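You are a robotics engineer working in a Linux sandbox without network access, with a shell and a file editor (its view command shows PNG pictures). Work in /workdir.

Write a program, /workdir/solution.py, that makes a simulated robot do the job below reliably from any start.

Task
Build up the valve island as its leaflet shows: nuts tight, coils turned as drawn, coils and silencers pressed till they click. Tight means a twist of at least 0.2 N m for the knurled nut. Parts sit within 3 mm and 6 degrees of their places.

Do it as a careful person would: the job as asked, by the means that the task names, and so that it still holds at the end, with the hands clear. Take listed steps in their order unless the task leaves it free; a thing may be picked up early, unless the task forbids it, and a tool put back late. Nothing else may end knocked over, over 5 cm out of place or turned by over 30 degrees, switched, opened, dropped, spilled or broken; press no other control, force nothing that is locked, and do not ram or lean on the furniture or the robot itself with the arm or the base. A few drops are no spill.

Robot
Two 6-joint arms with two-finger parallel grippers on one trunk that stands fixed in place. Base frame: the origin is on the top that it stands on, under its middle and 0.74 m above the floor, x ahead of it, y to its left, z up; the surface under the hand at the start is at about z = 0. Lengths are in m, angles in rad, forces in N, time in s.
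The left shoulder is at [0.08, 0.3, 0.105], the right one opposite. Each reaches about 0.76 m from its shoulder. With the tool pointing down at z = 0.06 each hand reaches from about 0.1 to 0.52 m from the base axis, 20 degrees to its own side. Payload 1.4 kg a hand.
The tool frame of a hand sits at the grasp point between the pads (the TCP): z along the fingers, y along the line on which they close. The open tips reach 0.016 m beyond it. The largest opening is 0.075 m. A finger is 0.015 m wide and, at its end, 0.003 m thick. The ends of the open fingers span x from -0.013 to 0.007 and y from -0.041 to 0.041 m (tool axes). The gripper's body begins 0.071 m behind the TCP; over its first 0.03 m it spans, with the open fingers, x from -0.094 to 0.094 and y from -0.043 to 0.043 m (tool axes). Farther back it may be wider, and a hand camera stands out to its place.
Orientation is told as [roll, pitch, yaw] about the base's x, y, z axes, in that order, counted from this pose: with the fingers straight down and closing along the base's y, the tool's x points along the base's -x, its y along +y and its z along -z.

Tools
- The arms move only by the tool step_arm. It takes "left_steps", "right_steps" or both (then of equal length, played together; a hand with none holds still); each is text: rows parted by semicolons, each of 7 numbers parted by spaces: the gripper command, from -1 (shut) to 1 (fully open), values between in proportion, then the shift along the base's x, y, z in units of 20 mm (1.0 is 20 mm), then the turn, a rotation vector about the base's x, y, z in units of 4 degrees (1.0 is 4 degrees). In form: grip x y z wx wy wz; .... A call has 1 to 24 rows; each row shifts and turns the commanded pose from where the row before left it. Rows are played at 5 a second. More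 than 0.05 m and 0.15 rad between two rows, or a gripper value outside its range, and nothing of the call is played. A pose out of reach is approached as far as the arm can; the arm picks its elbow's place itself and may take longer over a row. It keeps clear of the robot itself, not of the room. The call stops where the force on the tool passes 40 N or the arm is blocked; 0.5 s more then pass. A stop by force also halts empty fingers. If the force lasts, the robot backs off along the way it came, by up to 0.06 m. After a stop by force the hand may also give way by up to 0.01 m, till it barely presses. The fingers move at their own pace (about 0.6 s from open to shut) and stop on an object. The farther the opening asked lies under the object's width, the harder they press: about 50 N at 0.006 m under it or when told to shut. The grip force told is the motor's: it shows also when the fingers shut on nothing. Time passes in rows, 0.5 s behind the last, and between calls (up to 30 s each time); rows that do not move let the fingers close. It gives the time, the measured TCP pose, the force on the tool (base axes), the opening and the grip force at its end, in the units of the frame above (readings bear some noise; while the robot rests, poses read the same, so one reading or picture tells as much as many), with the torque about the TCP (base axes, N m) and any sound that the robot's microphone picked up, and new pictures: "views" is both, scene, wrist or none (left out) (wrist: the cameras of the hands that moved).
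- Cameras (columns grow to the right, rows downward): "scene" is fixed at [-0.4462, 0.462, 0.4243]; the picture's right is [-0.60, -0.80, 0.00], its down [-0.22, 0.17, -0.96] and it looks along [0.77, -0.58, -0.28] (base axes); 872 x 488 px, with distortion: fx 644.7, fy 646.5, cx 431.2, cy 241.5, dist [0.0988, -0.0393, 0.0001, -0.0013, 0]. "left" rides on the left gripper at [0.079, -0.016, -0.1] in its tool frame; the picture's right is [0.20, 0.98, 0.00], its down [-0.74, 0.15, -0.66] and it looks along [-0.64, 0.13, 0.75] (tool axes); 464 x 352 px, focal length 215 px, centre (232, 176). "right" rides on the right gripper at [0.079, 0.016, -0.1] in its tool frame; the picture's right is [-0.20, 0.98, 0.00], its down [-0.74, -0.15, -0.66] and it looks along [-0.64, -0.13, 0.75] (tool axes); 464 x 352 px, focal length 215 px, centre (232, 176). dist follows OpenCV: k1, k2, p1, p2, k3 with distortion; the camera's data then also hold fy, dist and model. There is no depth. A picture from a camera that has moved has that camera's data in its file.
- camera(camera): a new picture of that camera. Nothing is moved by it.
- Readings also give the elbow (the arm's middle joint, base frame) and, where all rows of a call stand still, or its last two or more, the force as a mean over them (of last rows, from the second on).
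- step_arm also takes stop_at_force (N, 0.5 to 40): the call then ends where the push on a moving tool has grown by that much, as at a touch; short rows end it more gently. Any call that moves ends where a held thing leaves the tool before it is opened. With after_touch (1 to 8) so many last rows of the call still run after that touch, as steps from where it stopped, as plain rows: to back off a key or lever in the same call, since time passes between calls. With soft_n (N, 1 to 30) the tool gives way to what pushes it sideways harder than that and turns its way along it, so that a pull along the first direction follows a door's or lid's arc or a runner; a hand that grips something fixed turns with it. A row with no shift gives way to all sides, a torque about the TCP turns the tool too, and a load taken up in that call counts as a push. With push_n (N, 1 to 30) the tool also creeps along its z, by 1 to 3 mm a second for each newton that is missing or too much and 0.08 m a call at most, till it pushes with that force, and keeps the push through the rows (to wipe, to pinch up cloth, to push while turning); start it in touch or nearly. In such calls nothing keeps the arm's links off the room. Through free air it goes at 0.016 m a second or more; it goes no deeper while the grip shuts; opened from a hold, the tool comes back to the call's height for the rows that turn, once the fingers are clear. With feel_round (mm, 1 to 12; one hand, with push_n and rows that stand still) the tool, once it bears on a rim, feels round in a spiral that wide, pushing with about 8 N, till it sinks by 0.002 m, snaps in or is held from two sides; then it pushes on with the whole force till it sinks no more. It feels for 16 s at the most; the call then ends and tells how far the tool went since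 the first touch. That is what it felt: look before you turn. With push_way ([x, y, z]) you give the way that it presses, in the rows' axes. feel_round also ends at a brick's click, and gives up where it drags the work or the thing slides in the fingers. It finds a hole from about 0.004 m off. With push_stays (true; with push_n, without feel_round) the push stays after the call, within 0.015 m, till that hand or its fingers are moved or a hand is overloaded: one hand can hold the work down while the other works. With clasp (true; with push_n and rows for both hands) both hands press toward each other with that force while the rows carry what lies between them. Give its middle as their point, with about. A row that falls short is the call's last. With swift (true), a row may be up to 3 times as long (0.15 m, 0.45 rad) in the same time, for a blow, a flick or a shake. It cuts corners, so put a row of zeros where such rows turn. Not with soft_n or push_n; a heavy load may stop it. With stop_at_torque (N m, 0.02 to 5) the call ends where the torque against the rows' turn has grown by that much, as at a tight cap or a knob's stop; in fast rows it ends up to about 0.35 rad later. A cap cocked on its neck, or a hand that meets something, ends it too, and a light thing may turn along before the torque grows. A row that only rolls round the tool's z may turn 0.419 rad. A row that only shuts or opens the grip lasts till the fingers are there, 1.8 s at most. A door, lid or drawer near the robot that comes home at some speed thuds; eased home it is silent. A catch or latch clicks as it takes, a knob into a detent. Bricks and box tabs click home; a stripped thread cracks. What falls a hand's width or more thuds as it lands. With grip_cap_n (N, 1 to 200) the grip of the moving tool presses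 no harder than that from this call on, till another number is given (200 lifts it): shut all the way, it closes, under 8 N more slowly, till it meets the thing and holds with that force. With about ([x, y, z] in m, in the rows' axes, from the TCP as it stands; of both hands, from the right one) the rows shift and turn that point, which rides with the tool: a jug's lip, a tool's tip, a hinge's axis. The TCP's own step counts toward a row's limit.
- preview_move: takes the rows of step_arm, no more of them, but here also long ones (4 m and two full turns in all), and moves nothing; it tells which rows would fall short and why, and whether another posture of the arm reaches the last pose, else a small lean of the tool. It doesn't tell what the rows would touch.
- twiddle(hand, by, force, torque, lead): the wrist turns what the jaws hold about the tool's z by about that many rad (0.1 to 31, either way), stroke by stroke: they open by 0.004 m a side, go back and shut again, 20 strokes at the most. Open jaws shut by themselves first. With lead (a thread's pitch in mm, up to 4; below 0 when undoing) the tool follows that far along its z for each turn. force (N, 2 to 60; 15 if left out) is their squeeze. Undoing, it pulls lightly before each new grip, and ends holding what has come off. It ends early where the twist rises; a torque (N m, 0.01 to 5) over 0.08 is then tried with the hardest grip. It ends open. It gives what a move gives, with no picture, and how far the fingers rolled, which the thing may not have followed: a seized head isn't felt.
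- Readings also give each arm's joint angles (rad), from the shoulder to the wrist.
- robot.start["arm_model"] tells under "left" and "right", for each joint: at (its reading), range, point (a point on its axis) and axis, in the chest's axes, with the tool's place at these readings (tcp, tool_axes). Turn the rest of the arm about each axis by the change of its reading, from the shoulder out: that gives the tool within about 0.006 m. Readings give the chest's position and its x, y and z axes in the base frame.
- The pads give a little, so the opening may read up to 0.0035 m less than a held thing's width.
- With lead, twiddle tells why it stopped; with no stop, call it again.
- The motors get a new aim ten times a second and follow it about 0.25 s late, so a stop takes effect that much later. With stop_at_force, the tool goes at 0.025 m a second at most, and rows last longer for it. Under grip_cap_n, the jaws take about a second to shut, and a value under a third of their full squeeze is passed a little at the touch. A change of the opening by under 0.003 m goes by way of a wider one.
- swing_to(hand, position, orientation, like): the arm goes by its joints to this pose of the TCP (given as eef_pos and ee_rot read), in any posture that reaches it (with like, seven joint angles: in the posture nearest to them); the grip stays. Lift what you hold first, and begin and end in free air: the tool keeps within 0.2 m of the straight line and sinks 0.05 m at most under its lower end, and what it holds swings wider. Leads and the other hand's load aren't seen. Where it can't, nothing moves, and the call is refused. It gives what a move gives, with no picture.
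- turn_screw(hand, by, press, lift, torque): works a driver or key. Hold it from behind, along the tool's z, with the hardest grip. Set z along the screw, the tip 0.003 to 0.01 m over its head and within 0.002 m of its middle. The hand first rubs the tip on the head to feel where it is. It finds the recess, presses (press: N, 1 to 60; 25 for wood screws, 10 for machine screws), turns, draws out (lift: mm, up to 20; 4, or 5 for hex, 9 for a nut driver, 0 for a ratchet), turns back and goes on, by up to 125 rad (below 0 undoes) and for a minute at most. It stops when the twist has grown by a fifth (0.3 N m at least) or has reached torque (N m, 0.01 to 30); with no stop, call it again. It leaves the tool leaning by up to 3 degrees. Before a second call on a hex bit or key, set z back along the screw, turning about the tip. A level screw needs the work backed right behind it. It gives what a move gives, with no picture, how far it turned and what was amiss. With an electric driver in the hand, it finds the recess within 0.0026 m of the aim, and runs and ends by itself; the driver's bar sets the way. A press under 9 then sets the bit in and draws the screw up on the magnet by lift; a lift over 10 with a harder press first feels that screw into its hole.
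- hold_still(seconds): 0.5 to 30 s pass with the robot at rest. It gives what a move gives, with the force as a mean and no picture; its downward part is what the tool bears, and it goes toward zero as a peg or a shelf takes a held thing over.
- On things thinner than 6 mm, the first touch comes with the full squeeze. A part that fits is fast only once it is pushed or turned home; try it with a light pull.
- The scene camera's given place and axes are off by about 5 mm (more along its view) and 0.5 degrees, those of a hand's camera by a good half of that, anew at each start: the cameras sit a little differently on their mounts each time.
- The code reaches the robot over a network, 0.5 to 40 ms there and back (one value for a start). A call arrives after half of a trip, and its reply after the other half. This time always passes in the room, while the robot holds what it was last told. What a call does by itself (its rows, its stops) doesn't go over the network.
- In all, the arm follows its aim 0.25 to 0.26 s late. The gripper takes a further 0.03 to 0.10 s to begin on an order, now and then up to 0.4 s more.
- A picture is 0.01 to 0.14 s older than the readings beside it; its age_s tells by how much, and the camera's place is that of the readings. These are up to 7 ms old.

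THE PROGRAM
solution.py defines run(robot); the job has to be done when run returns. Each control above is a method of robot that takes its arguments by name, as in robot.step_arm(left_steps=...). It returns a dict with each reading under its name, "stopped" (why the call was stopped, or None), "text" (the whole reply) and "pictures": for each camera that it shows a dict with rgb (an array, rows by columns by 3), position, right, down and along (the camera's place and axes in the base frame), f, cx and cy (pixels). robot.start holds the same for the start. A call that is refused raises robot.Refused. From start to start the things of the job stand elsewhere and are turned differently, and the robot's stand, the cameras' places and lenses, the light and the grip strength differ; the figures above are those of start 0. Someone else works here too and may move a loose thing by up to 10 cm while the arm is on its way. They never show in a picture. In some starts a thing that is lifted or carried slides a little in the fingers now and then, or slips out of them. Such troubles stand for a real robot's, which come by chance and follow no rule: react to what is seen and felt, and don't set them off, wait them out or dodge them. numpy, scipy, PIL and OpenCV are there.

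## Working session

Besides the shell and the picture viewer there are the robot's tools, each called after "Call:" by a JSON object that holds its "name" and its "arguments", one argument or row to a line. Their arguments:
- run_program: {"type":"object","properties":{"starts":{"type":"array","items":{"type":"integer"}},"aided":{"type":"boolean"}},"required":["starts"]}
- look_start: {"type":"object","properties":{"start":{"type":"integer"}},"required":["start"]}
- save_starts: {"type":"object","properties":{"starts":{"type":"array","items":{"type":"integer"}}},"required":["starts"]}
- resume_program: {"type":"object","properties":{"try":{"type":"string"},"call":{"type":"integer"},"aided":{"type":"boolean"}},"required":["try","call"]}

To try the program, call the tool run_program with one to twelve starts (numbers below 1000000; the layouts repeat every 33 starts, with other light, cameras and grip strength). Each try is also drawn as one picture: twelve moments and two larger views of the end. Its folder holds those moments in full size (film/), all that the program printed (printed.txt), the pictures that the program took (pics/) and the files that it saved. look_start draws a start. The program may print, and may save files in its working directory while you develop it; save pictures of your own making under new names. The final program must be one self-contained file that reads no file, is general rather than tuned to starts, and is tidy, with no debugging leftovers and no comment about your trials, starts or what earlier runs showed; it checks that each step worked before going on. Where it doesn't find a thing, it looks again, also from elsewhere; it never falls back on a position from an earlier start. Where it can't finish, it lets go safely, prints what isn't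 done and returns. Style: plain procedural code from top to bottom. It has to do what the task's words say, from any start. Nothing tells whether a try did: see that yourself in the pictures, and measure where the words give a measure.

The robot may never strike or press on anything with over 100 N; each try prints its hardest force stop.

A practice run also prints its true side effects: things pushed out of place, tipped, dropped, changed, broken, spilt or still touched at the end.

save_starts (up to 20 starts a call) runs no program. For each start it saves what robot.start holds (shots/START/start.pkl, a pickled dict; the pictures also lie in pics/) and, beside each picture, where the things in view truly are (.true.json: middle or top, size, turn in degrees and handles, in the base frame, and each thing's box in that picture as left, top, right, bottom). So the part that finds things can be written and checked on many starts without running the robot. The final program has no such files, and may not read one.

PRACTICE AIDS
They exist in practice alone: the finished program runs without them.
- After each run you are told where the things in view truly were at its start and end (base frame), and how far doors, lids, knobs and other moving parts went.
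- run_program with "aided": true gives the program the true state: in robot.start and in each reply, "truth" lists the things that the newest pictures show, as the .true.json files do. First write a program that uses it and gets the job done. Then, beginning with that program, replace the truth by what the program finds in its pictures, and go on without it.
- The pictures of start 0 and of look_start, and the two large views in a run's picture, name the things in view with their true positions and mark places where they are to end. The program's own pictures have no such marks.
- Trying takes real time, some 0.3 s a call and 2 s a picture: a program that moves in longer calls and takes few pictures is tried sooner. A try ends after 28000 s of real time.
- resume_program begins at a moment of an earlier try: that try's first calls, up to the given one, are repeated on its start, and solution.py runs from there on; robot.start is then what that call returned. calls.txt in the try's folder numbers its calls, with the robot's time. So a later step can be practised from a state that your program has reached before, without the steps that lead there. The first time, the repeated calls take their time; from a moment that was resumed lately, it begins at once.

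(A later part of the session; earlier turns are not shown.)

```bash
cd /workdir; cat src/80_handle.py
```

```text
# ---------------------------------------------------------------- picking up and setting down

def among_things(part):
    """The part's model, with the things round it as further solids that can hide its edges."""
    model, place = SHAPES[part["kind"]], np.r_[middle(part["kind"]), 1]
    planes = [E @ inv(T) @ part["pose"] for T, other in things([part]) for E in other["planes"]]
    return dict(model, planes=model["planes"] + [E for E in planes if (E @ place).max() < 0.12])


def see_again(view, part):
    """Corrects a loose part's pose from a close view; false if it is seen not to lie about where it should."""
    kind, camera, model = part["kind"], camera_pose(view), among_things(part)
    eye = apply(inv(part["pose"]), camera[:3, 3])
    if len(outline(model, eye, 0.002)[0]) < 0.5 * len(outline(SHAPES[kind], eye, 0.002)[0]):
        log('  again hidden')  # DEV
        return True
    flat, ray = settled(kind, part["pose"]), place_of(part) - camera[:3, 3]
    expected, rock = (part["pose"], 3.0) if flat is None else (flat, 0.5)
    lever = twists(expected, shift(*place_of(part)))
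    covariance = lever @ spread(8, 8, 3, rock, rock, 10) @ lever.T
    starts = [(shift(*(by * ray)), (4, 3, 2, 2)) for by in (0, -0.03, 0.03)]
    starts += [(shift(x, y), (7, 5, 3, 2, 2)) for x in (-0.006, 0, 0.006) for y in (-0.006, 0, 0.006)]
    found = max((fit(view["image"], view["mask"], model, inv(camera) @ start @ part["pose"], covariance, reaches,
                     inv(camera) @ expected) for start, reaches in starts), key=lambda f: f["count"] / (f["points"] + 10))
    log('  again', kind, mm(delta(part['pose'], camera @ found['pose'])), 'dz', (camera @ found['pose'] - expected)[2, 3] * 1e3, 'score', found['score'], 'seen', found['seen']); show('again', view, found)  # DEV
    if found["score"] < 0.45 or found["count"] < 20:
        return False
    part["pose"] = moved(part["pose"], delta(part["pose"], camera @ found["pose"]) * telling(kind))
    return True


def holds(hand, width):
    return -0.005 < ARMS[hand]["width"] - width < 0.003


def fit_held(view):
    """Finds how the held part sits in the fingers, also if it has slid; tells whether it is seen there."""
    arm = ARMS[view["hand"]]
    part, into = arm["held"], inv(arm["mount"])
    lever = twists(part["gripped"], inv(PINCH))
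    roll = 1.5 if part["kind"] == "silencer" else 0.5

    def fit_from(start, expected, slack):
        covariance = lever @ spread(slack, 0.5, slack, roll, 2 * slack, 0.5) @ lever.T
        return fit(view["image"], view["mask"], SHAPES[part["kind"]], into @ start, covariance, (6, 4, 3, 2, 2),
                   into @ expected)

    found = fit_from(part["in_hand"], part["gripped"], 1.0)
    if found["score"] < 0.8:
        starts = [inv(PINCH) @ frame(ry(a), (x, 0, z)) @ PINCH @ part["gripped"]
                  for a in (-0.25, 0, 0.25) for x in (-0.005, 0, 0.005) for z in (-0.009, -0.004, 0, 0.004)]
        slid = max((fit_from(start, start, 4.0) for start in starts), key=lambda f: f["score"])
        if slid["score"] > max(0.5, found["score"] + 0.12):
            found, part["gripped"] = slid, arm["mount"] @ slid["pose"]
            log('  SLID')  # DEV
    log('  held', mm(delta(inv(arm['mount'] @ found['pose']), inv(part['in_hand']))), found['score'], found['count']); view['fit'] = found  # DEV
    part["in_hand"] = arm["mount"] @ found["pose"]
    return found["score"] > 0.4


def let_go(hand, state):
    """Opens the fingers; what they held is then in this state."""
    part, ARMS[hand]["held"] = ARMS[hand]["held"], None
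    part.update(state=state, pose=hand_pose(hand) @ part["in_hand"])
    grip(hand, part["grasp"]["opening"])


def still_held(hand):
    """Tells whether a part is in the fingers; if it has slipped out, its place is unknown."""
    if ARMS[hand]["held"] and ARMS[hand]["width"] < 0.003:
        log('  SLIPPED', hand_pose(hand)[:3, 3] * 1e3)  # DEV
        let_go(hand, "lost")
    return ARMS[hand]["held"] is not None


def rise(hand, T, near, hover):
    """Lifts the hand from wherever it is over T, first straight up."""
    here = hand_pose(hand)
    low = shift(z=max(0.0, T[2, 3] + near - here[2, 3])) @ here
    high = above(hand, low, max(0.0, T[2, 3] + hover - low[2, 3]))
    for goal, stride in ((low, 0.008), (high, 0.02)):
        if not np.isnan(goal).any() and glide(hand, goal, stride):
            come_to_rest(hand)


def fly_over(hand, T, height):
    goal = above(hand, T, height)
    return leeway(hand, goal) > 0 and park(OTHER[hand]) and travel(hand, posture(hand, goal))


def push(hand, force, count, **options):
    """Presses straight down with this force for so many rows."""
    play(hand, [ARMS[hand]["aim"]] * count, push_n=force, push_way=[0, 0, -1], **options)
    ARMS[hand]["aim"] = ARMS[hand]["read"]


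def pick(hand, part, grasp):
    """Picks a part up, looking again on the way down; tells whether the hand has it."""
    arm, (near, hover) = ARMS[hand], heights(part["kind"], part["pose"])
    arm["grip"], T = grasp["opening"], part["pose"] @ grasp["pose"]
    if not fly_over(hand, T, hover):
        return False
    for height in (near, 0.0, 0.0, None):
        if not see_again(look(hand), part):
            part["state"] = "lost"
            break
        T = part["pose"] @ grasp["pose"]
        off = delta(hand_pose(hand), T)
        if norm(off[:3]) < (0.0045 if height is None else 0.0018):
            grip(hand, 0.0, grip_cap_n=200)
            if holds(hand, grasp["width"]):
                in_hand = moved(np.eye(4), off * (1, 0, 1, 0, 1, 0)) @ inv(grasp["pose"])
                part.update(state="held", grasp=grasp, in_hand=in_hand, gripped=in_hand)
                arm["held"] = part
            else:
                grip(hand, grasp["opening"])
            break
        if norm(off[:3]) < 0.01:
            come_to_rest(hand)
        if height is None or leeway(hand, T) < 0 or clearance(grasp_room(hand, part, grasp), posture(hand, T)) < 0:
            break
        if not glide(hand, shift(z=height) @ T, 0.008, stop_at_force=18):
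            break
    rise(hand, T, near, hover)
    return still_held(hand)


def set_down(hand, pose, lying):
    """Lowers the held part onto the table at this pose, after which it lies so; tells whether that worked."""
    part = ARMS[hand]["held"]
    near, hover = heights(part["kind"], pose)
    pose = shift(z=lowest(part["kind"], lying) - lowest(part["kind"], pose)) @ pose
    arrived = fly_over(hand, pose @ inv(part["in_hand"]), hover)
    if not still_held(hand) or not arrived:
        return False
    fit_held(look(hand))
    T = pose @ inv(part["in_hand"])
    if glide(hand, shift(z=near) @ T, 0.01) and glide(hand, shift(z=0.002) @ T, 0.005, stop_at_force=14):
        push(hand, 4, 6)
    log('  down', mm(delta(T, hand_pose(hand))), ARMS[hand]['force'])  # DEV
    if still_held(hand) and hand_pose(hand)[2, 3] < T[2, 3] + 0.012:
        let_go(hand, "loose")
        part["pose"] = lying
    rise(hand, T, near, hover)
    still_held(hand)
    return part["state"] == "loose"


# ---------------------------------------------------------------- fitting parts to the island

THREAD_START, LEAD = 0.0074, 0.000195
MOST_LAG = np.array([0.005, 0.005, 0.005, 0.03, 0.03, 0.03])


def shifted_piece(piece, by):
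    if piece[0] == "box":
        return "box", piece[1] + by, piece[2] + by
    return (piece[0], *np.add(piece[1:], (*by, by[2], 0, 0) if piece[0] != "ring" else (*by, 0)))


def island_shape(but=None):
    """The manifold with the parts that are on it."""
    return shape(*SHAPES["manifold"]["pieces"],
                 *[shifted_piece(piece, part["seat"][:3, 3]) for part in WORLD["parts"]
                   if part["state"] == "placed" and part is not but for piece in SHAPES[part["kind"]]["pieces"]])


def fit_island(view, seat, mask, but=None):
    """The manifold's pose in the camera's frame, from its edges and those of the parts on it."""
    model, lever = island_shape(but), twists(np.eye(4), seat)
    expected = inv(camera_pose(view)) @ WORLD["manifold"]
    covariance = lever @ spread(1.5, 1.5, 1.0, 0.4, 0.4, 0.4) @ lever.T
    found = max((fit(view["image"], mask, model, expected @ shift(x, y), covariance, (5, 3, 2, 2), expected)
                 for x, y in ((0, 0), (0.003, 0), (-0.003, 0), (0, 0.003), (0, -0.003))), key=lambda f: f["score"])
    log('  island', mm(delta(expected @ seat, found['pose'] @ seat)), found['score'], found['count']); show('island', view, found, view.get('fit'))  # DEV
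    return found["pose"] if found["score"] > 0.5 and found["count"] > 50 else expected


def sight_seat(hand, seat):
    """Where the hand's camera sees the seat, and with it how the part is held; None if the part isn't seen."""
    arm, part, view = ARMS[hand], ARMS[hand]["held"], look(hand)
    if not fit_held(view):
        return None
    figure = paint(np.zeros(SIZE, np.uint8), SHAPES[part["kind"]]["solids"], inv(arm["mount"]) @ part["in_hand"])
    return camera_pose(view) @ fit_island(view, seat, view["mask"] | grown(figure, 3)) @ seat


def line_up(hand, seat, gaps):
    """Steers the held part by eye down through these gaps over its stud, pin or hole.

    Gives the pose that the hand must be sent to for the seat and the way still to go; None if the part is gone.
    """
    arm, part = ARMS[hand], ARMS[hand]["held"]
    goal, lag = sight_seat(hand, seat), np.zeros(6)
    for gap in gaps if goal is not None else ():
        T = goal @ inv(part["in_hand"])
        over = shift(z=ENTRY[part["kind"]] + gap) @ T
        glide(hand, moved(over, lag), 0.01)
        seen = sight_seat(hand, seat) if still_held(hand) else None
        if seen is None:
            break
        lag = (lag + 0.5 * delta(hand_pose(hand), over)).clip(-MOST_LAG, MOST_LAG)
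        goal = moved(goal, 0.6 * delta(goal, seen))
        off = delta(seen, hand_pose(hand) @ part["in_hand"]) * telling(part["kind"])
        log('  error', mm(off), 'lag', mm(lag))  # DEV
        if gap == gaps[-1] or gap < 0.004 and norm(off[:2]) < 0.0008 and norm(off[3:]) < 0.025:
            return moved(goal @ inv(part["in_hand"]), lag), off[2]
    return None


def learn_from_stall(hand, seat):
    """A part that stands on the rim has a known height, which tells how far from the camera it is held."""
    arm, part, seen = ARMS[hand], ARMS[hand]["held"], sight_seat(hand, seat)
    if seen is not None:
        into, ray = inv(seen) @ hand_pose(hand), (part["in_hand"] - arm["mount"])[:3, 3]
        step = ray * (ENTRY[part["kind"]] - 0.0005 - (into @ part["in_hand"])[2, 3]) / (into[2, :3] @ ray)
        log('  STALL', mm(delta(seen, hand_pose(hand) @ part['in_hand'])), step * 1e3)  # DEV
        if norm(step) < 0.006:
            part["in_hand"] = part["gripped"] = shift(*step) @ part["in_hand"]


def lower_in(hand, kind, T, way, feel):
    """Lowers the lined-up part onto its seat and presses it home; tells whether it got there."""
    rests_at = THREAD_START if kind == "nut" else 0.0
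    WORLD["heard"], home = "", hand_pose(hand)[2, 3] - way + rests_at
    on_rim = max(0.0025, (ENTRY[kind] - rests_at) / 2)

    def short():
        return hand_pose(hand)[2, 3] - home

    glide(hand, shift(z=rests_at) @ T, 0.002, stop_at_force=12)
    log('  lowered', short() * 1e3, WORLD['heard'])  # DEV
    if feel and short() > on_rim and still_held(hand):
        push(hand, 12, 4, feel_round=3)
        log('  FELT', mm(delta(T, hand_pose(hand))), WORLD['heard'])  # DEV
        glide(hand, shift(z=-max(0.0, short())) @ hand_pose(hand), 0.002, stop_at_force=12)
    if short() > on_rim or not still_held(hand):
        return False
    push(hand, {"valve": 8, "nut": 4}.get(kind, 18), 6)
    log('  pushed', short() * 1e3, WORLD['heard'], ARMS[hand]['force'])  # DEV
    return short() < 0.0025 if kind in ("valve", "nut") else "snap" in WORLD["heard"]


def put_on(hand, pose, seat):
    """Carries the held part to its seat and sets it in at this pose; tells whether that worked."""
    part, turned = ARMS[hand]["held"], inv(WORLD["manifold"]) @ pose
    (near, hover), T = heights(part["kind"], pose), pose @ inv(part["in_hand"])
    arrived = fly_over(hand, T, hover)
    if not still_held(hand) or not arrived:
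        return False
    for attempt in range(4):
        lined_up = line_up(hand, turned, (0.008, 0.003, 0.0024, 0.002, 0.0016))
        if not lined_up:
            break
        if lower_in(hand, part["kind"], *lined_up, feel=attempt == 2):
            let_go(hand, "placed")
            part.update(seat=seat, pose=WORLD["manifold"] @ seat)
        if not still_held(hand):
            break
        learn_from_stall(hand, turned)
        rise(hand, T, near - 0.002, near + 0.002)
        if not still_held(hand):
            break
    rise(hand, T, near, hover)
    still_held(hand)
    return part["state"] == "placed"


def off_seat(view, part, height=0.0):
    """How far a placed part is seen to be from its seat, or None if it is not seen there."""
    kind, camera, model = part["kind"], camera_pose(view), among_things(part)
    own = paint(np.zeros(SIZE, np.uint8), model["solids"], inv(camera) @ part["pose"] @ shift(z=height))
    X = fit_island(view, part["seat"], view["mask"] | grown(own, 5), part) @ part["seat"]
    view["seat height"] = (camera @ X)[2, 3]
    covariance = spread(0.3, 0.3, 1, 1, 1, 0.01 if kind in ROUND else 4)
    found = max((fit(view["image"], view["mask"], model, X @ shift(z=z), covariance, (4, 3, 2, 2))
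                 for z in (0, 0.003, 0.006, 0.009, 0.012)),
                key=lambda f: f["score"] - 15 * abs(delta(X, f["pose"])[2] - height))
    log('  OFF SEAT', kind, mm(delta(X, found['pose'])), found['score'], found['count']); show('seat', view, found)  # DEV
    return delta(X, found["pose"]) if found["score"] > 0.45 else None


def sits(off):
    return off is not None and norm(off[:2]) < 0.002 and -0.003 < off[2] < 0.0025 and norm(off[3:]) < np.radians(5)


# ---------------------------------------------------------------- tightening a nut

STROKE_OPENING = 0.036


def best_stroke(part):
    """The hand, the grasp and the span of turns (high to low) with which a nut on its stud is best turned."""
    options = []
    for hand, lean in itertools.product(SIDE, (0, -0.15, 0.15, -0.3, -0.45)):
        grasp = frame(ry(lean), (0, 0, 0.012 + 0.006 * abs(lean))) @ PINCH
        space, (x, y, _) = grasp_room(hand, part, {"opening": STROKE_OPENING}), part["pose"][:3, 3] - BASES[hand]

        def free(a):
            T = part["pose"] @ frame(rz(a)) @ grasp
            return (leeway(hand, np.array([T, shift(z=0.01) @ T])).min() > 0.06
                    and clearance(space, posture(hand, shift(z=0.003) @ T)) > 0.005)

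        turns = np.arctan2(y, x) - yaw_of(part["pose"]) + np.linspace(1.65, -1.65, 34)
        for span in (list(run) for ok, run in itertools.groupby(turns, free) if ok):
            if len(span) > 4:
                entry = max(span, key=lambda a: elbow_room(space, part["pose"] @ frame(rz(a), (0, 0, 0.015)) @ grasp,
                                                           0.008, 0.035) - 0.001 * abs(a - np.mean(span)))
                options.append((len(span) * (1 - 1.5 * abs(lean)), hand, grasp, span[0], span[-1], entry))
    return max(options, key=lambda option: option[0])[1:] if options else None


def tighten(part):
    """Runs a nut down its stud stroke by stroke and twists it tight; tells whether it is down and tight."""
    stroke = best_stroke(part)
    if stroke is None:
        return False
    hand, grasp, first, last, entry = stroke
    arm, axis = ARMS[hand], part["pose"]
    log('  strokes', hand, first, last, entry, np.degrees(tilt_of(grasp)))  # DEV

    def angle():
        return entry + yaw_of(inv(axis @ frame(rz(entry))) @ hand_pose(hand) @ inv(grasp))

    def turn(to, step, lead=0.0, **options):
        start = angle()
        turns = np.linspace(start, to, int(abs(to - start) / step) + 2)[1:]
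        return play(hand, [as_read(hand, axis @ frame(rz(a), (0, 0, max(0.0, height + (a - start) * lead))) @ grasp)
                           for a in turns], **options)

    arm["grip"], T = 0.045, axis @ frame(rz(entry)) @ grasp
    if not fly_over(hand, T, 0.05):
        return False
    glide(hand, shift(z=0.025) @ T)
    come_to_rest(hand)
    view = look(hand)
    off, tight = off_seat(view, part, THREAD_START), False
    axis = shift(z=view["seat height"] - axis[2, 3]) @ axis
    T = axis @ frame(rz(entry)) @ grasp
    if off is not None:
        arm["grip"], height = STROKE_OPENING, np.clip(off[2], 0.0, THREAD_START)
        glide(hand, shift(z=height) @ T, 0.005, stop_at_force=25)
        for _ in range(int(55 / (first - last)) + 2):
            if not turn(first, 0.14, stop_at_torque=0.6):
                break
            grip(hand, 0.0, grip_cap_n=30)
            if not holds(hand, 0.026):
                break
            snug = not turn(last, 0.14, LEAD, stop_at_torque=0.2) or arm["torque"][2] > 0.16
            height = max(0.0, height - (first - angle()) * LEAD)
            log('  stroke', snug, height * 1e3, angle(), arm['torque'], arm['force'])  # DEV
            if snug:
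                grip(hand, STROKE_OPENING)
                turn(min(first, entry + 0.2), 0.14)
                grip(hand, 0.0, grip_cap_n=45)
                turn(angle() - 0.4, 0.05)
                tight = arm["torque"][2] > 0.32
                log('  TWIST', arm['torque'], arm['force'], arm['width'])  # DEV
            grip(hand, STROKE_OPENING)
            if tight:
                break
        grip(hand, STROKE_OPENING, grip_cap_n=200)
        turn(entry, 0.14)
    glide(hand, shift(z=0.025) @ T, 0.008)
    part["off"] = off_seat(look(hand), part)
    rise(hand, T, 0.025, 0.05)
    return tight and sits(part["off"])
```

```bash
cd /workdir; cat src/10_geometry.py src/20_shapes.py src/30_fit.py
```

```text
"""Builds up the valve island: valves, knurled nuts, coils, silencers.

Frames: a hand's frame has x away from its camera, y along the closing line and z up the fingers. A part's
frame lies in its underside, with x toward the valve's pin or the coil's plug. The manifold's frame lies in
the middle of its top, with x toward its back. Shapes are written in mm, everything else is in m and rad.
"""
import itertools
import re

import cv2
import numpy as np
from scipy.optimize import least_squares
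from scipy.spatial import ConvexHull
from scipy.spatial.distance import cdist
from scipy.spatial.transform import Rotation

SIDE = {"left": 1.0, "right": -1.0}
OTHER = {"left": "right", "right": "left"}
BASES = {hand: np.array([0.06, 0.3 * side, 0.105]) for hand, side in SIDE.items()}
OPEN = 0.075
JOINT_LOW = np.array([-2.2, -0.85, 0.45, -1.535, -1.535, -2.059])
JOINT_HIGH = np.array([2.2, 2.059, 3.054, 1.535, 1.535, 2.059])
DRAWN_BACK = np.array([0.0, -0.4, 1.75, 1.4, 0.0, 0.0])


# ---------------------------------------------------------------- frames and kinematics

def rx(a):
    c, s = np.cos(a), np.sin(a)
    return np.array([[1, 0, 0], [0, c, -s], [0, s, c]])


def ry(a):
    c, s = np.cos(a), np.sin(a)
    return np.array([[c, 0, s], [0, 1, 0], [-s, 0, c]])


def rz(a):
    c, s = np.cos(a), np.sin(a)
    return np.array([[c, -s, 0], [s, c, 0], [0, 0, 1]])


def frame(R=np.eye(3), p=(0, 0, 0)):
    T = np.eye(4)
    T[:3, :3], T[:3, 3] = R, p
    return T


def shift(x=0.0, y=0.0, z=0.0):
    return frame(p=(x, y, z))


def inv(T):
    return frame(T[:3, :3].T, -T[:3, :3].T @ T[:3, 3])


def apply(T, P):
    return np.asarray(P) @ T[:3, :3].T + T[:3, 3]


def moved(T, d):
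    """T after a shift d[:3] and a turn d[3:] in its own axes."""
    return T @ frame(cv2.Rodrigues(np.array(d[3:], float))[0], d[:3])


def delta(A, B):
    """The step d for which moved(A, d) is B."""
    T = inv(A) @ B
    return np.r_[T[:3, 3], Rotation.from_matrix(T[:3, :3]).as_rotvec()]


def yaw_of(T):
    return np.arctan2(T[1, 0] - T[0, 1], T[0, 0] + T[1, 1])


def tilt_of(T):
    return np.arccos(np.clip(T[2, 2], -1, 1))


def norm(v):
    return np.linalg.norm(v, axis=-1)


def links(base, q):
    """The frames of the six links and of the hand."""
    out, T = [], np.eye(4)
    for p, R in ((base, rz(q[0])), ((0.02, 0, 0), ry(q[1])), ((0, 0, 0.264), ry(q[2] - np.pi / 2)),
                 ((0.245, 0, 0.06), ry(q[3] - np.pi / 2)), ((0, 0, -0.074), rx(q[4])), ((0, 0, 0), rz(q[5])),
                 ((-0.044, 0, -0.1663), np.eye(3))):
        T = T @ frame(R, p)
        out.append(T)
    return out


def forward(base, q):
    return links(base, q)[-1]


def inverse(base, T):
    """The joint angles for one or many poses of the hand; NaN beyond the arm's length."""
    x, y, z = np.moveaxis(T[..., :3, :] @ (0.044, 0, 0.1663, 1) - base, -1, 0)
    turn = np.arctan2(y, x)
    R = np.moveaxis(T, (-2, -1), (0, 1))
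    ahead, aside = np.cos(turn) * R[0] + np.sin(turn) * R[1], np.cos(turn) * R[1] - np.sin(turn) * R[0]
    pitch = np.arctan2(ahead[2], R[2, 2])
    r, z = np.hypot(x, y) - 0.02 + 0.074 * np.sin(pitch), z + 0.074 * np.cos(pitch)
    upper, fore = 0.264, np.hypot(0.245, 0.06)
    cosine = (r * r + z * z - upper ** 2 - fore ** 2) / (2 * upper * fore)
    bend = np.arccos(np.where(np.abs(cosine) > 1, np.nan, cosine))
    shoulder = np.arctan2(r, z) - np.arctan2(fore * np.sin(bend), upper + fore * cosine)
    elbow = bend + np.arctan2(0.06, 0.245)
    return np.stack([turn, shoulder, elbow, np.pi + pitch - shoulder - elbow,
                     -np.arcsin(np.clip(aside[2], -1, 1)), np.arctan2(aside[0], aside[1])], axis=-1)


# ---------------------------------------------------------------- shapes

def box(x0, x1, y0, y1, z0, z1):
    return "box", np.array([x0, y0, z0]) / 1000, np.array([x1, y1, z1]) / 1000


def cone(x, y, z0, z1, r0, r1=None):
    return ("cone",) + tuple(v / 1000 for v in (x, y, z0, z1, r0, r1 or r0))


def hexagon(z0, z1, r):
    """Its turn isn't known, so it hides other edges but has none of its own."""
    return ("hexagon",) + cone(0, 0, z0, z1, r)[1:]


def ring(x, y, z, r):
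    return "ring", x / 1000, y / 1000, z / 1000, r / 1000


def line(a, b):
    return "line", np.array(a) / 1000, np.array(b) / 1000


def corners(piece):
    if piece[0] == "box":
        return np.array(list(itertools.product(*zip(piece[1], piece[2]))))
    x, y, z0, z1, r0, r1 = piece[1:]
    a = np.linspace(0, 2 * np.pi, 16, endpoint=False)
    return np.vstack([np.c_[x + r * np.cos(a), y + r * np.sin(a), z + 0 * a] for z, r in ((z0, r0), (z1, r1))])


def shape(*pieces):
    """A model made of pieces, with the corners and face planes of the solid ones."""
    solid = [corners(piece) for piece in pieces if piece[0] in ("box", "cone", "hexagon")]
    planes = [np.unique(ConvexHull(P).equations.round(7), axis=0) for P in solid]
    return {"pieces": pieces, "solids": solid, "planes": planes}


STATIONS = {"blue": 50, "yellow": 0, "red": -50}
PORTS = np.array([(x, y, 0) for y in STATIONS.values() for x in (4, 19, 34)]) / 1000
MANIFOLD_TOP = 0.032
SHAPES = {
    "manifold": shape(
        box(-45.8, 45.8, -111.9, 111.9, -28.8, 0), box(-50.2, 50.2, -133.2, 133.2, -32, -28.8),
        *[ring(x, y, 0.1, 4.8) for x, y, _ in PORTS * 1000], ring(0, -93.9, 0, 5.4), ring(0, 93.9, 0, 5.4),
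        *[cone(-14, y, 0, 40, 3.8) for y in STATIONS.values()],
        *[cone(-34, y, 0, 8.4, 2.9) for y in STATIONS.values()]),
    "valve": shape(box(-44, 44, -14, 14, 0, 27.7), cone(28, 0, 27.7, 51, 4.9), ring(-14, 0, 27.7, 4.15),
                   ring(-34, 0, 27.7, 3.0), ring(-14, 0, 0, 4.15), ring(-34, 0, 0, 3.0)),
    "nut": shape(cone(0, 0, 0, 4.6, 7.4), cone(0, 0, 4.6, 16, 13.05, 12.6), ring(0, 0, 16, 4.05), ring(0, 0, 0, 4.05)),
    "coil": shape(box(-14.9, 14.9, -13.9, 13.9, 0, 25.8), box(14.9, 30.8, -9.8, 9.8, 0.5, 19.7),
                  ring(0, 0, 25.8, 5.05), ring(0, 0, 0, 5.05), ring(23.8, 0, 20.2, 2.2)),
    "silencer": shape(cone(0, 0, 0, 12, 4.9), hexagon(12, 17, 9.4), cone(0, 0, 17.3, 42.1, 8.6, 6.4),
                      cone(0, 0, 42.1, 43.9, 6.4, 5.15)),
    "stand": shape(box(-19, 19, -41, 41, 0, 18), ring(0, -20, 18, 5.4), ring(0, 20, 18, 5.4)),
    "leaflet": shape(box(0, 1, -210, 210, 0, 299)),
}
ROUND = ("nut", "silencer")
LEAFLET_LEAN = frame(ry(np.radians(28)))


def middle(kind):
    P = np.vstack(SHAPES[kind]["solids"])
    return (P.min(0) + P.max(0)) / 2


def telling(kind):
    """Which of a step's six numbers make a difference to a part."""
    return np.array([1, 1, 1, 1, 1, kind not in ROUND])


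def lowest(kind, pose):
    return apply(pose, np.vstack(SHAPES[kind]["solids"]))[:, 2].min()


def rest(kind, R):
    """The pose of a part that lies on the table at the origin, turned by R."""
    x, y, _ = R @ middle(kind)
    return frame(R, (-x, -y, -lowest(kind, frame(R))))


QUARTER = np.pi / 2
RESTS = {kind: [rest(kind, R) for R in [np.eye(3)] + fallen] for kind, fallen in {
    "valve": [rx(QUARTER), rx(-QUARTER), ry(QUARTER), ry(-QUARTER)],
    "nut": [rx(np.pi), ry(QUARTER)],
    "coil": [rx(np.pi), rx(QUARTER), rx(-QUARTER), ry(-QUARTER)],
    "silencer": [ry(QUARTER + 0.085)],
    "stand": []}.items()}

# Corners of the two fingers of the left hand as (x, distance from the pad, z); the right hand is its mirror.
FINGERS = {
    -1: {"tip": (-5.3, -0.2, -14.6), "nail": (-5.7, 2.5, -15.1), "knee": (-6.0, 7.5, 12.9),
         "knuckle": (-6.1, 24.9, 54.7), "root": (-6.1, 25.0, 62.6), "heel": (10.7, -0.1, -10.8),
         "back": (47.8, 1.8, 34.2), "inner": (-5.5, 4.3, 62.1), "far": (43.9, 24.6, 62.9)},
    1: {"tip": (-4.9, 0.4, -15.1), "nail": (-6.5, 2.4, -14.0), "knee": (-6.6, 7.2, 13.1),
        "knuckle": (-6.5, 22.6, 49.3), "root": (-5.0, 24.4, 59.8), "heel": (6.9, 0.0, -13.4),
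        "back": (48.1, 2.1, 33.9), "inner": (-5.5, 4.3, 62.1), "far": (43.9, 24.6, 62.9)},
}


def finger(hand, side, width):
    """The corners of one finger in the hand's frame, in mm."""
    return {name: np.array([x, SIDE[hand] * side * (width * 500 + y), z])
            for name, (x, y, z) in FINGERS[side].items()}


def gripper_shape(hand, width):
    """The edges of the open gripper that its own camera sees."""
    lines = []
    for side in FINGERS:
        at = finger(hand, side, width)
        names = ["back", "heel", "tip", "nail", "knee", "knuckle", "root"] + ["far"] * (side < 0)
        lines += [line(at[a], at[b]) for a, b in zip(names, names[1:])]
    s, half = SIDE[hand], width * 500
    lines.append(line((-5.4, s * (half - 30.5), 64.0), (-5.4, s * (half - 20), 64.0)))
    lines.append(line((2.1, s * (8 - half), 70.7), (2.1, s * (half - 42), 70.7)))
    return shape(*lines)


# ---------------------------------------------------------------- fitting a shape to a hand camera's picture

FOCAL, CENTRE, SIZE = 214.8, np.array([231.5, 175.5]), (352, 464)


def pixels(Q):
    """Where points given in the camera's frame lie in its picture."""
    return Q[..., :2] / np.maximum(Q[..., 2:], 0.004) * FOCAL + CENTRE


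def in_picture(uv, border=0):
    return np.all((uv >= border) & (uv <= np.array(SIZE[::-1]) - 1 - border), axis=-1)


def sample(image, uv, method=cv2.INTER_NEAREST):
    flat = np.asarray(uv, np.float32).reshape(-1, uv.shape[-2], 2)
    out = cv2.remap(image, flat, None, method, borderMode=cv2.BORDER_REPLICATE)
    return out.reshape(uv.shape[:-1] + image.shape[2:])


def paint(mask, solids, X):
    """Marks in the mask what the solids cover when they stand at X in the camera's frame."""
    for P in solids:
        Q = apply(X, P)
        if Q[:, 2].max() > 0.02:
            hull = cv2.convexHull((pixels(Q).clip(-4000, 4000) * 8).astype(np.int32))
            cv2.fillConvexPoly(mask, hull, 1, shift=3)
    return mask


def grown(mask, by):
    return cv2.dilate(mask.astype(np.uint8), cv2.getStructuringElement(cv2.MORPH_ELLIPSE, (2 * by + 1,) * 2))


def hidden(P, eye, planes):
    """Which points have one of the convex solids between themselves and the eye."""
    out = np.zeros(len(P), bool)
    for E in planes:
        slope = (P - eye) @ E[:, :3].T + 1e-12
        t = -(E[:, :3] @ eye + E[:, 3] + 1e-4) / slope
        out |= np.where(slope < 0, t, 0).max(1).clip(0) < np.where(slope > 0, t, 1).min(1).clip(None, 1)
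    return out


def outline(model, eye, step):
    """Points on the model's edges that the eye can see, and the edges' directions there."""
    lines, circles = [], []
    for piece in model["pieces"]:
        if piece[0] == "box":
            c = corners(piece)
            lines += [(c[i], c[i | bit]) for i in range(8) for bit in (1, 2, 4) if not i & bit]
        elif piece[0] == "line":
            lines.append(piece[1:])
        elif piece[0] == "ring":
            circles.append(piece[1:])
        elif piece[0] == "cone":
            x, y, z0, z1, r0, r1 = piece[1:]
            circles += [(x, y, z0, r0), (x, y, z1, r1)]
            radius = r0 + (r1 - r0) * (eye[2] - z0) / (z1 - z0)
            half = np.arccos(np.clip(radius / np.hypot(eye[0] - x, eye[1] - y), -1, 1))
            for a in np.arctan2(eye[1] - y, eye[0] - x) + np.array([-half, half]):
                lines.append([np.array([x + r * np.cos(a), y + r * np.sin(a), z]) for z, r in ((z0, r0), (z1, r1))])
    P, D = [], []
    for a, b in lines:
        n = max(2, int(norm(b - a) / step))
        P.append(a + np.outer((np.arange(n) + 0.5) / n, b - a))
        D.append(np.tile((b - a) / norm(b - a), (n, 1)))
    for x, y, z, r in circles:
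        a = np.linspace(0, 2 * np.pi, max(16, int(9 * r / step)), endpoint=False)
        P.append(np.c_[x + r * np.cos(a), y + r * np.sin(a), z + 0 * a])
        D.append(np.c_[-np.sin(a), np.cos(a), 0 * a])
    P, D = np.vstack(P), np.vstack(D)
    seen = ~hidden(P, eye, model["planes"])
    return P[seen], D[seen]


def traced(model, X):
    """The pixels along the edges that the camera sees of a model."""
    eye, lines = inv(X)[:3, 3], np.zeros(SIZE, np.uint8)
    uv = pixels(apply(X, outline(model, eye, min(norm(eye), 0.3) / FOCAL)[0]))
    lines[tuple(np.rint(uv[in_picture(uv)]).astype(int).T[::-1])] = 1
    return cv2.dilate(lines, np.ones((3, 3)))


def match_edges(image, mask, model, X, reach):
    """Seeks, across each visible edge point of the model, the edge in the picture."""
    eye = inv(X)[:3, 3]
    P, D = outline(model, eye, 3 * min(norm(eye), 0.3) / FOCAL)
    Q = apply(X, P)
    uv = pixels(Q)
    ok = (Q[:, 2] > 0.02) & in_picture(uv, 3)
    if ok.sum() >= 12:
        ok &= sample(mask, uv) == 0
    if ok.sum() < 12:
        return None
    P, D, Q, uv = P[ok], D[ok], Q[ok], uv[ok]
    along = pixels(apply(X, P + D * 1e-4)) - uv
    along /= norm(along)[:, None] + 1e-12
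    across = np.c_[-along[:, 1], along[:, 0]]
    s = np.arange(-reach - 1, reach + 1.01, 0.5)
    strip = sum(sample(image, (uv + k * along)[:, None] + across[:, None] * s[:, None], cv2.INTER_CUBIC)
                for k in (-1, 0, 1)) / 3
    slope = norm(strip[:, 2:] - strip[:, :-2])
    before, here, after, s = slope[:, :-2], slope[:, 1:-1], slope[:, 2:], s[2:-2]
    merit = (here >= before) * (here > after) * np.minimum(here, 60) ** 0.7 * np.exp(-(s / reach) ** 2)
    best = np.arange(len(P)), merit.argmax(1)
    bend = np.minimum(before[best] - 2 * here[best] + after[best], -1e-6)
    pull = FOCAL / Q[:, 2:] * np.c_[across, -(across * Q[:, :2]).sum(1) / Q[:, 2]] @ X[:3, :3]
    return {"offset": s[best[1]] + 0.25 * np.clip((before[best] - after[best]) / bend, -1, 1),
            "weight": (merit[best] > 0) * np.clip((here[best] - 3.5) / 10, 0, 1),
            "jacobian": np.c_[pull, np.cross(P, pull)], "seen": ok.mean(), "uv": uv}


def spread(*sigma):
    """The covariance of a pose from its spreads in mm (three) and degrees (three)."""
    return np.diag(np.r_[np.array(sigma[:3]) / 1000, np.radians(sigma[3:])] ** 2)


def fit(image, mask, model, X, covariance, reaches=(5, 3, 2, 2), expected=None):
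    """Moves the model from its pose X in the camera's frame onto the picture's edges."""
    return fit_jointly([(image, mask, np.eye(4))], model, X, covariance, reaches, expected)


def fit_jointly(pictures, model, X, covariance, reaches, expected=None):
    """Fits the model in several pictures, each with its mask and the transform into its camera's frame.

    Gives the pose, the share of the edge points that met an edge (score), their count, the share that was in
    view (seen) and what the pictures alone tell about the pose (information).
    """
    expected = X if expected is None else expected
    prior = np.linalg.inv(covariance)
    for reach in reaches:
        matches = list(filter(None, (match_edges(image, mask, model, into @ X, reach) for image, mask, into in pictures)))
        if not matches:
            return {"pose": X, "score": 0.0, "seen": 0.0, "count": 0, "points": 0}
        J, offset, weight = (np.concatenate([m[name] for m in matches]) for name in ("jacobian", "offset", "weight"))
        step, off = np.zeros(6), delta(expected, X)
        for scale in (0.6, 0.6, 0.4, 0.3, 0.3, 0.3):
            w = weight / (1 + ((offset - J @ step) / (reach * scale)) ** 2) ** 2
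            information = J.T @ (J * w[:, None])
            step = np.linalg.solve(information + prior, J.T @ (w * offset) - prior @ off)
        X = moved(X, step)
    met = (weight > 0.15) & (np.abs(offset - J @ step) < 0.8)
    return {"pose": X, "score": met.mean(), "seen": np.mean([m["seen"] for m in matches]), "count": met.sum(),
            "points": len(met), "information": information,
            "uv": matches[0]["uv"], "met": met,  # DEV
            }


def dark_spots(rgb):
    """The middles and long diameters of the dark ellipses in a picture."""
    grey = cv2.GaussianBlur(rgb.max(2), (0, 0), 0.7)
    out = []
    for level in (18, 25, 35, 48, 65, 85, 110, 140):
        for contour in cv2.findContours((grey < level).astype(np.uint8), cv2.RETR_LIST, cv2.CHAIN_APPROX_NONE)[0]:
            if not 8 < len(contour) < 150 or cv2.contourArea(contour, True) > 0:
                continue
            centre, (a, b), angle = cv2.fitEllipse(contour)
            if not (2 < a and b < 3.5 * a) or any(norm(np.subtract(centre, spot[:2])) < 3 for spot in out):
                continue
            radii = norm((contour[:, 0] - centre) @ rz(np.radians(angle))[:2, :2] / (a, b))
            if radii.std() * np.sqrt(a * b) < 0.4:
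                out.append((*centre, b + 1))
    return np.reshape(out, (-1, 3))
```

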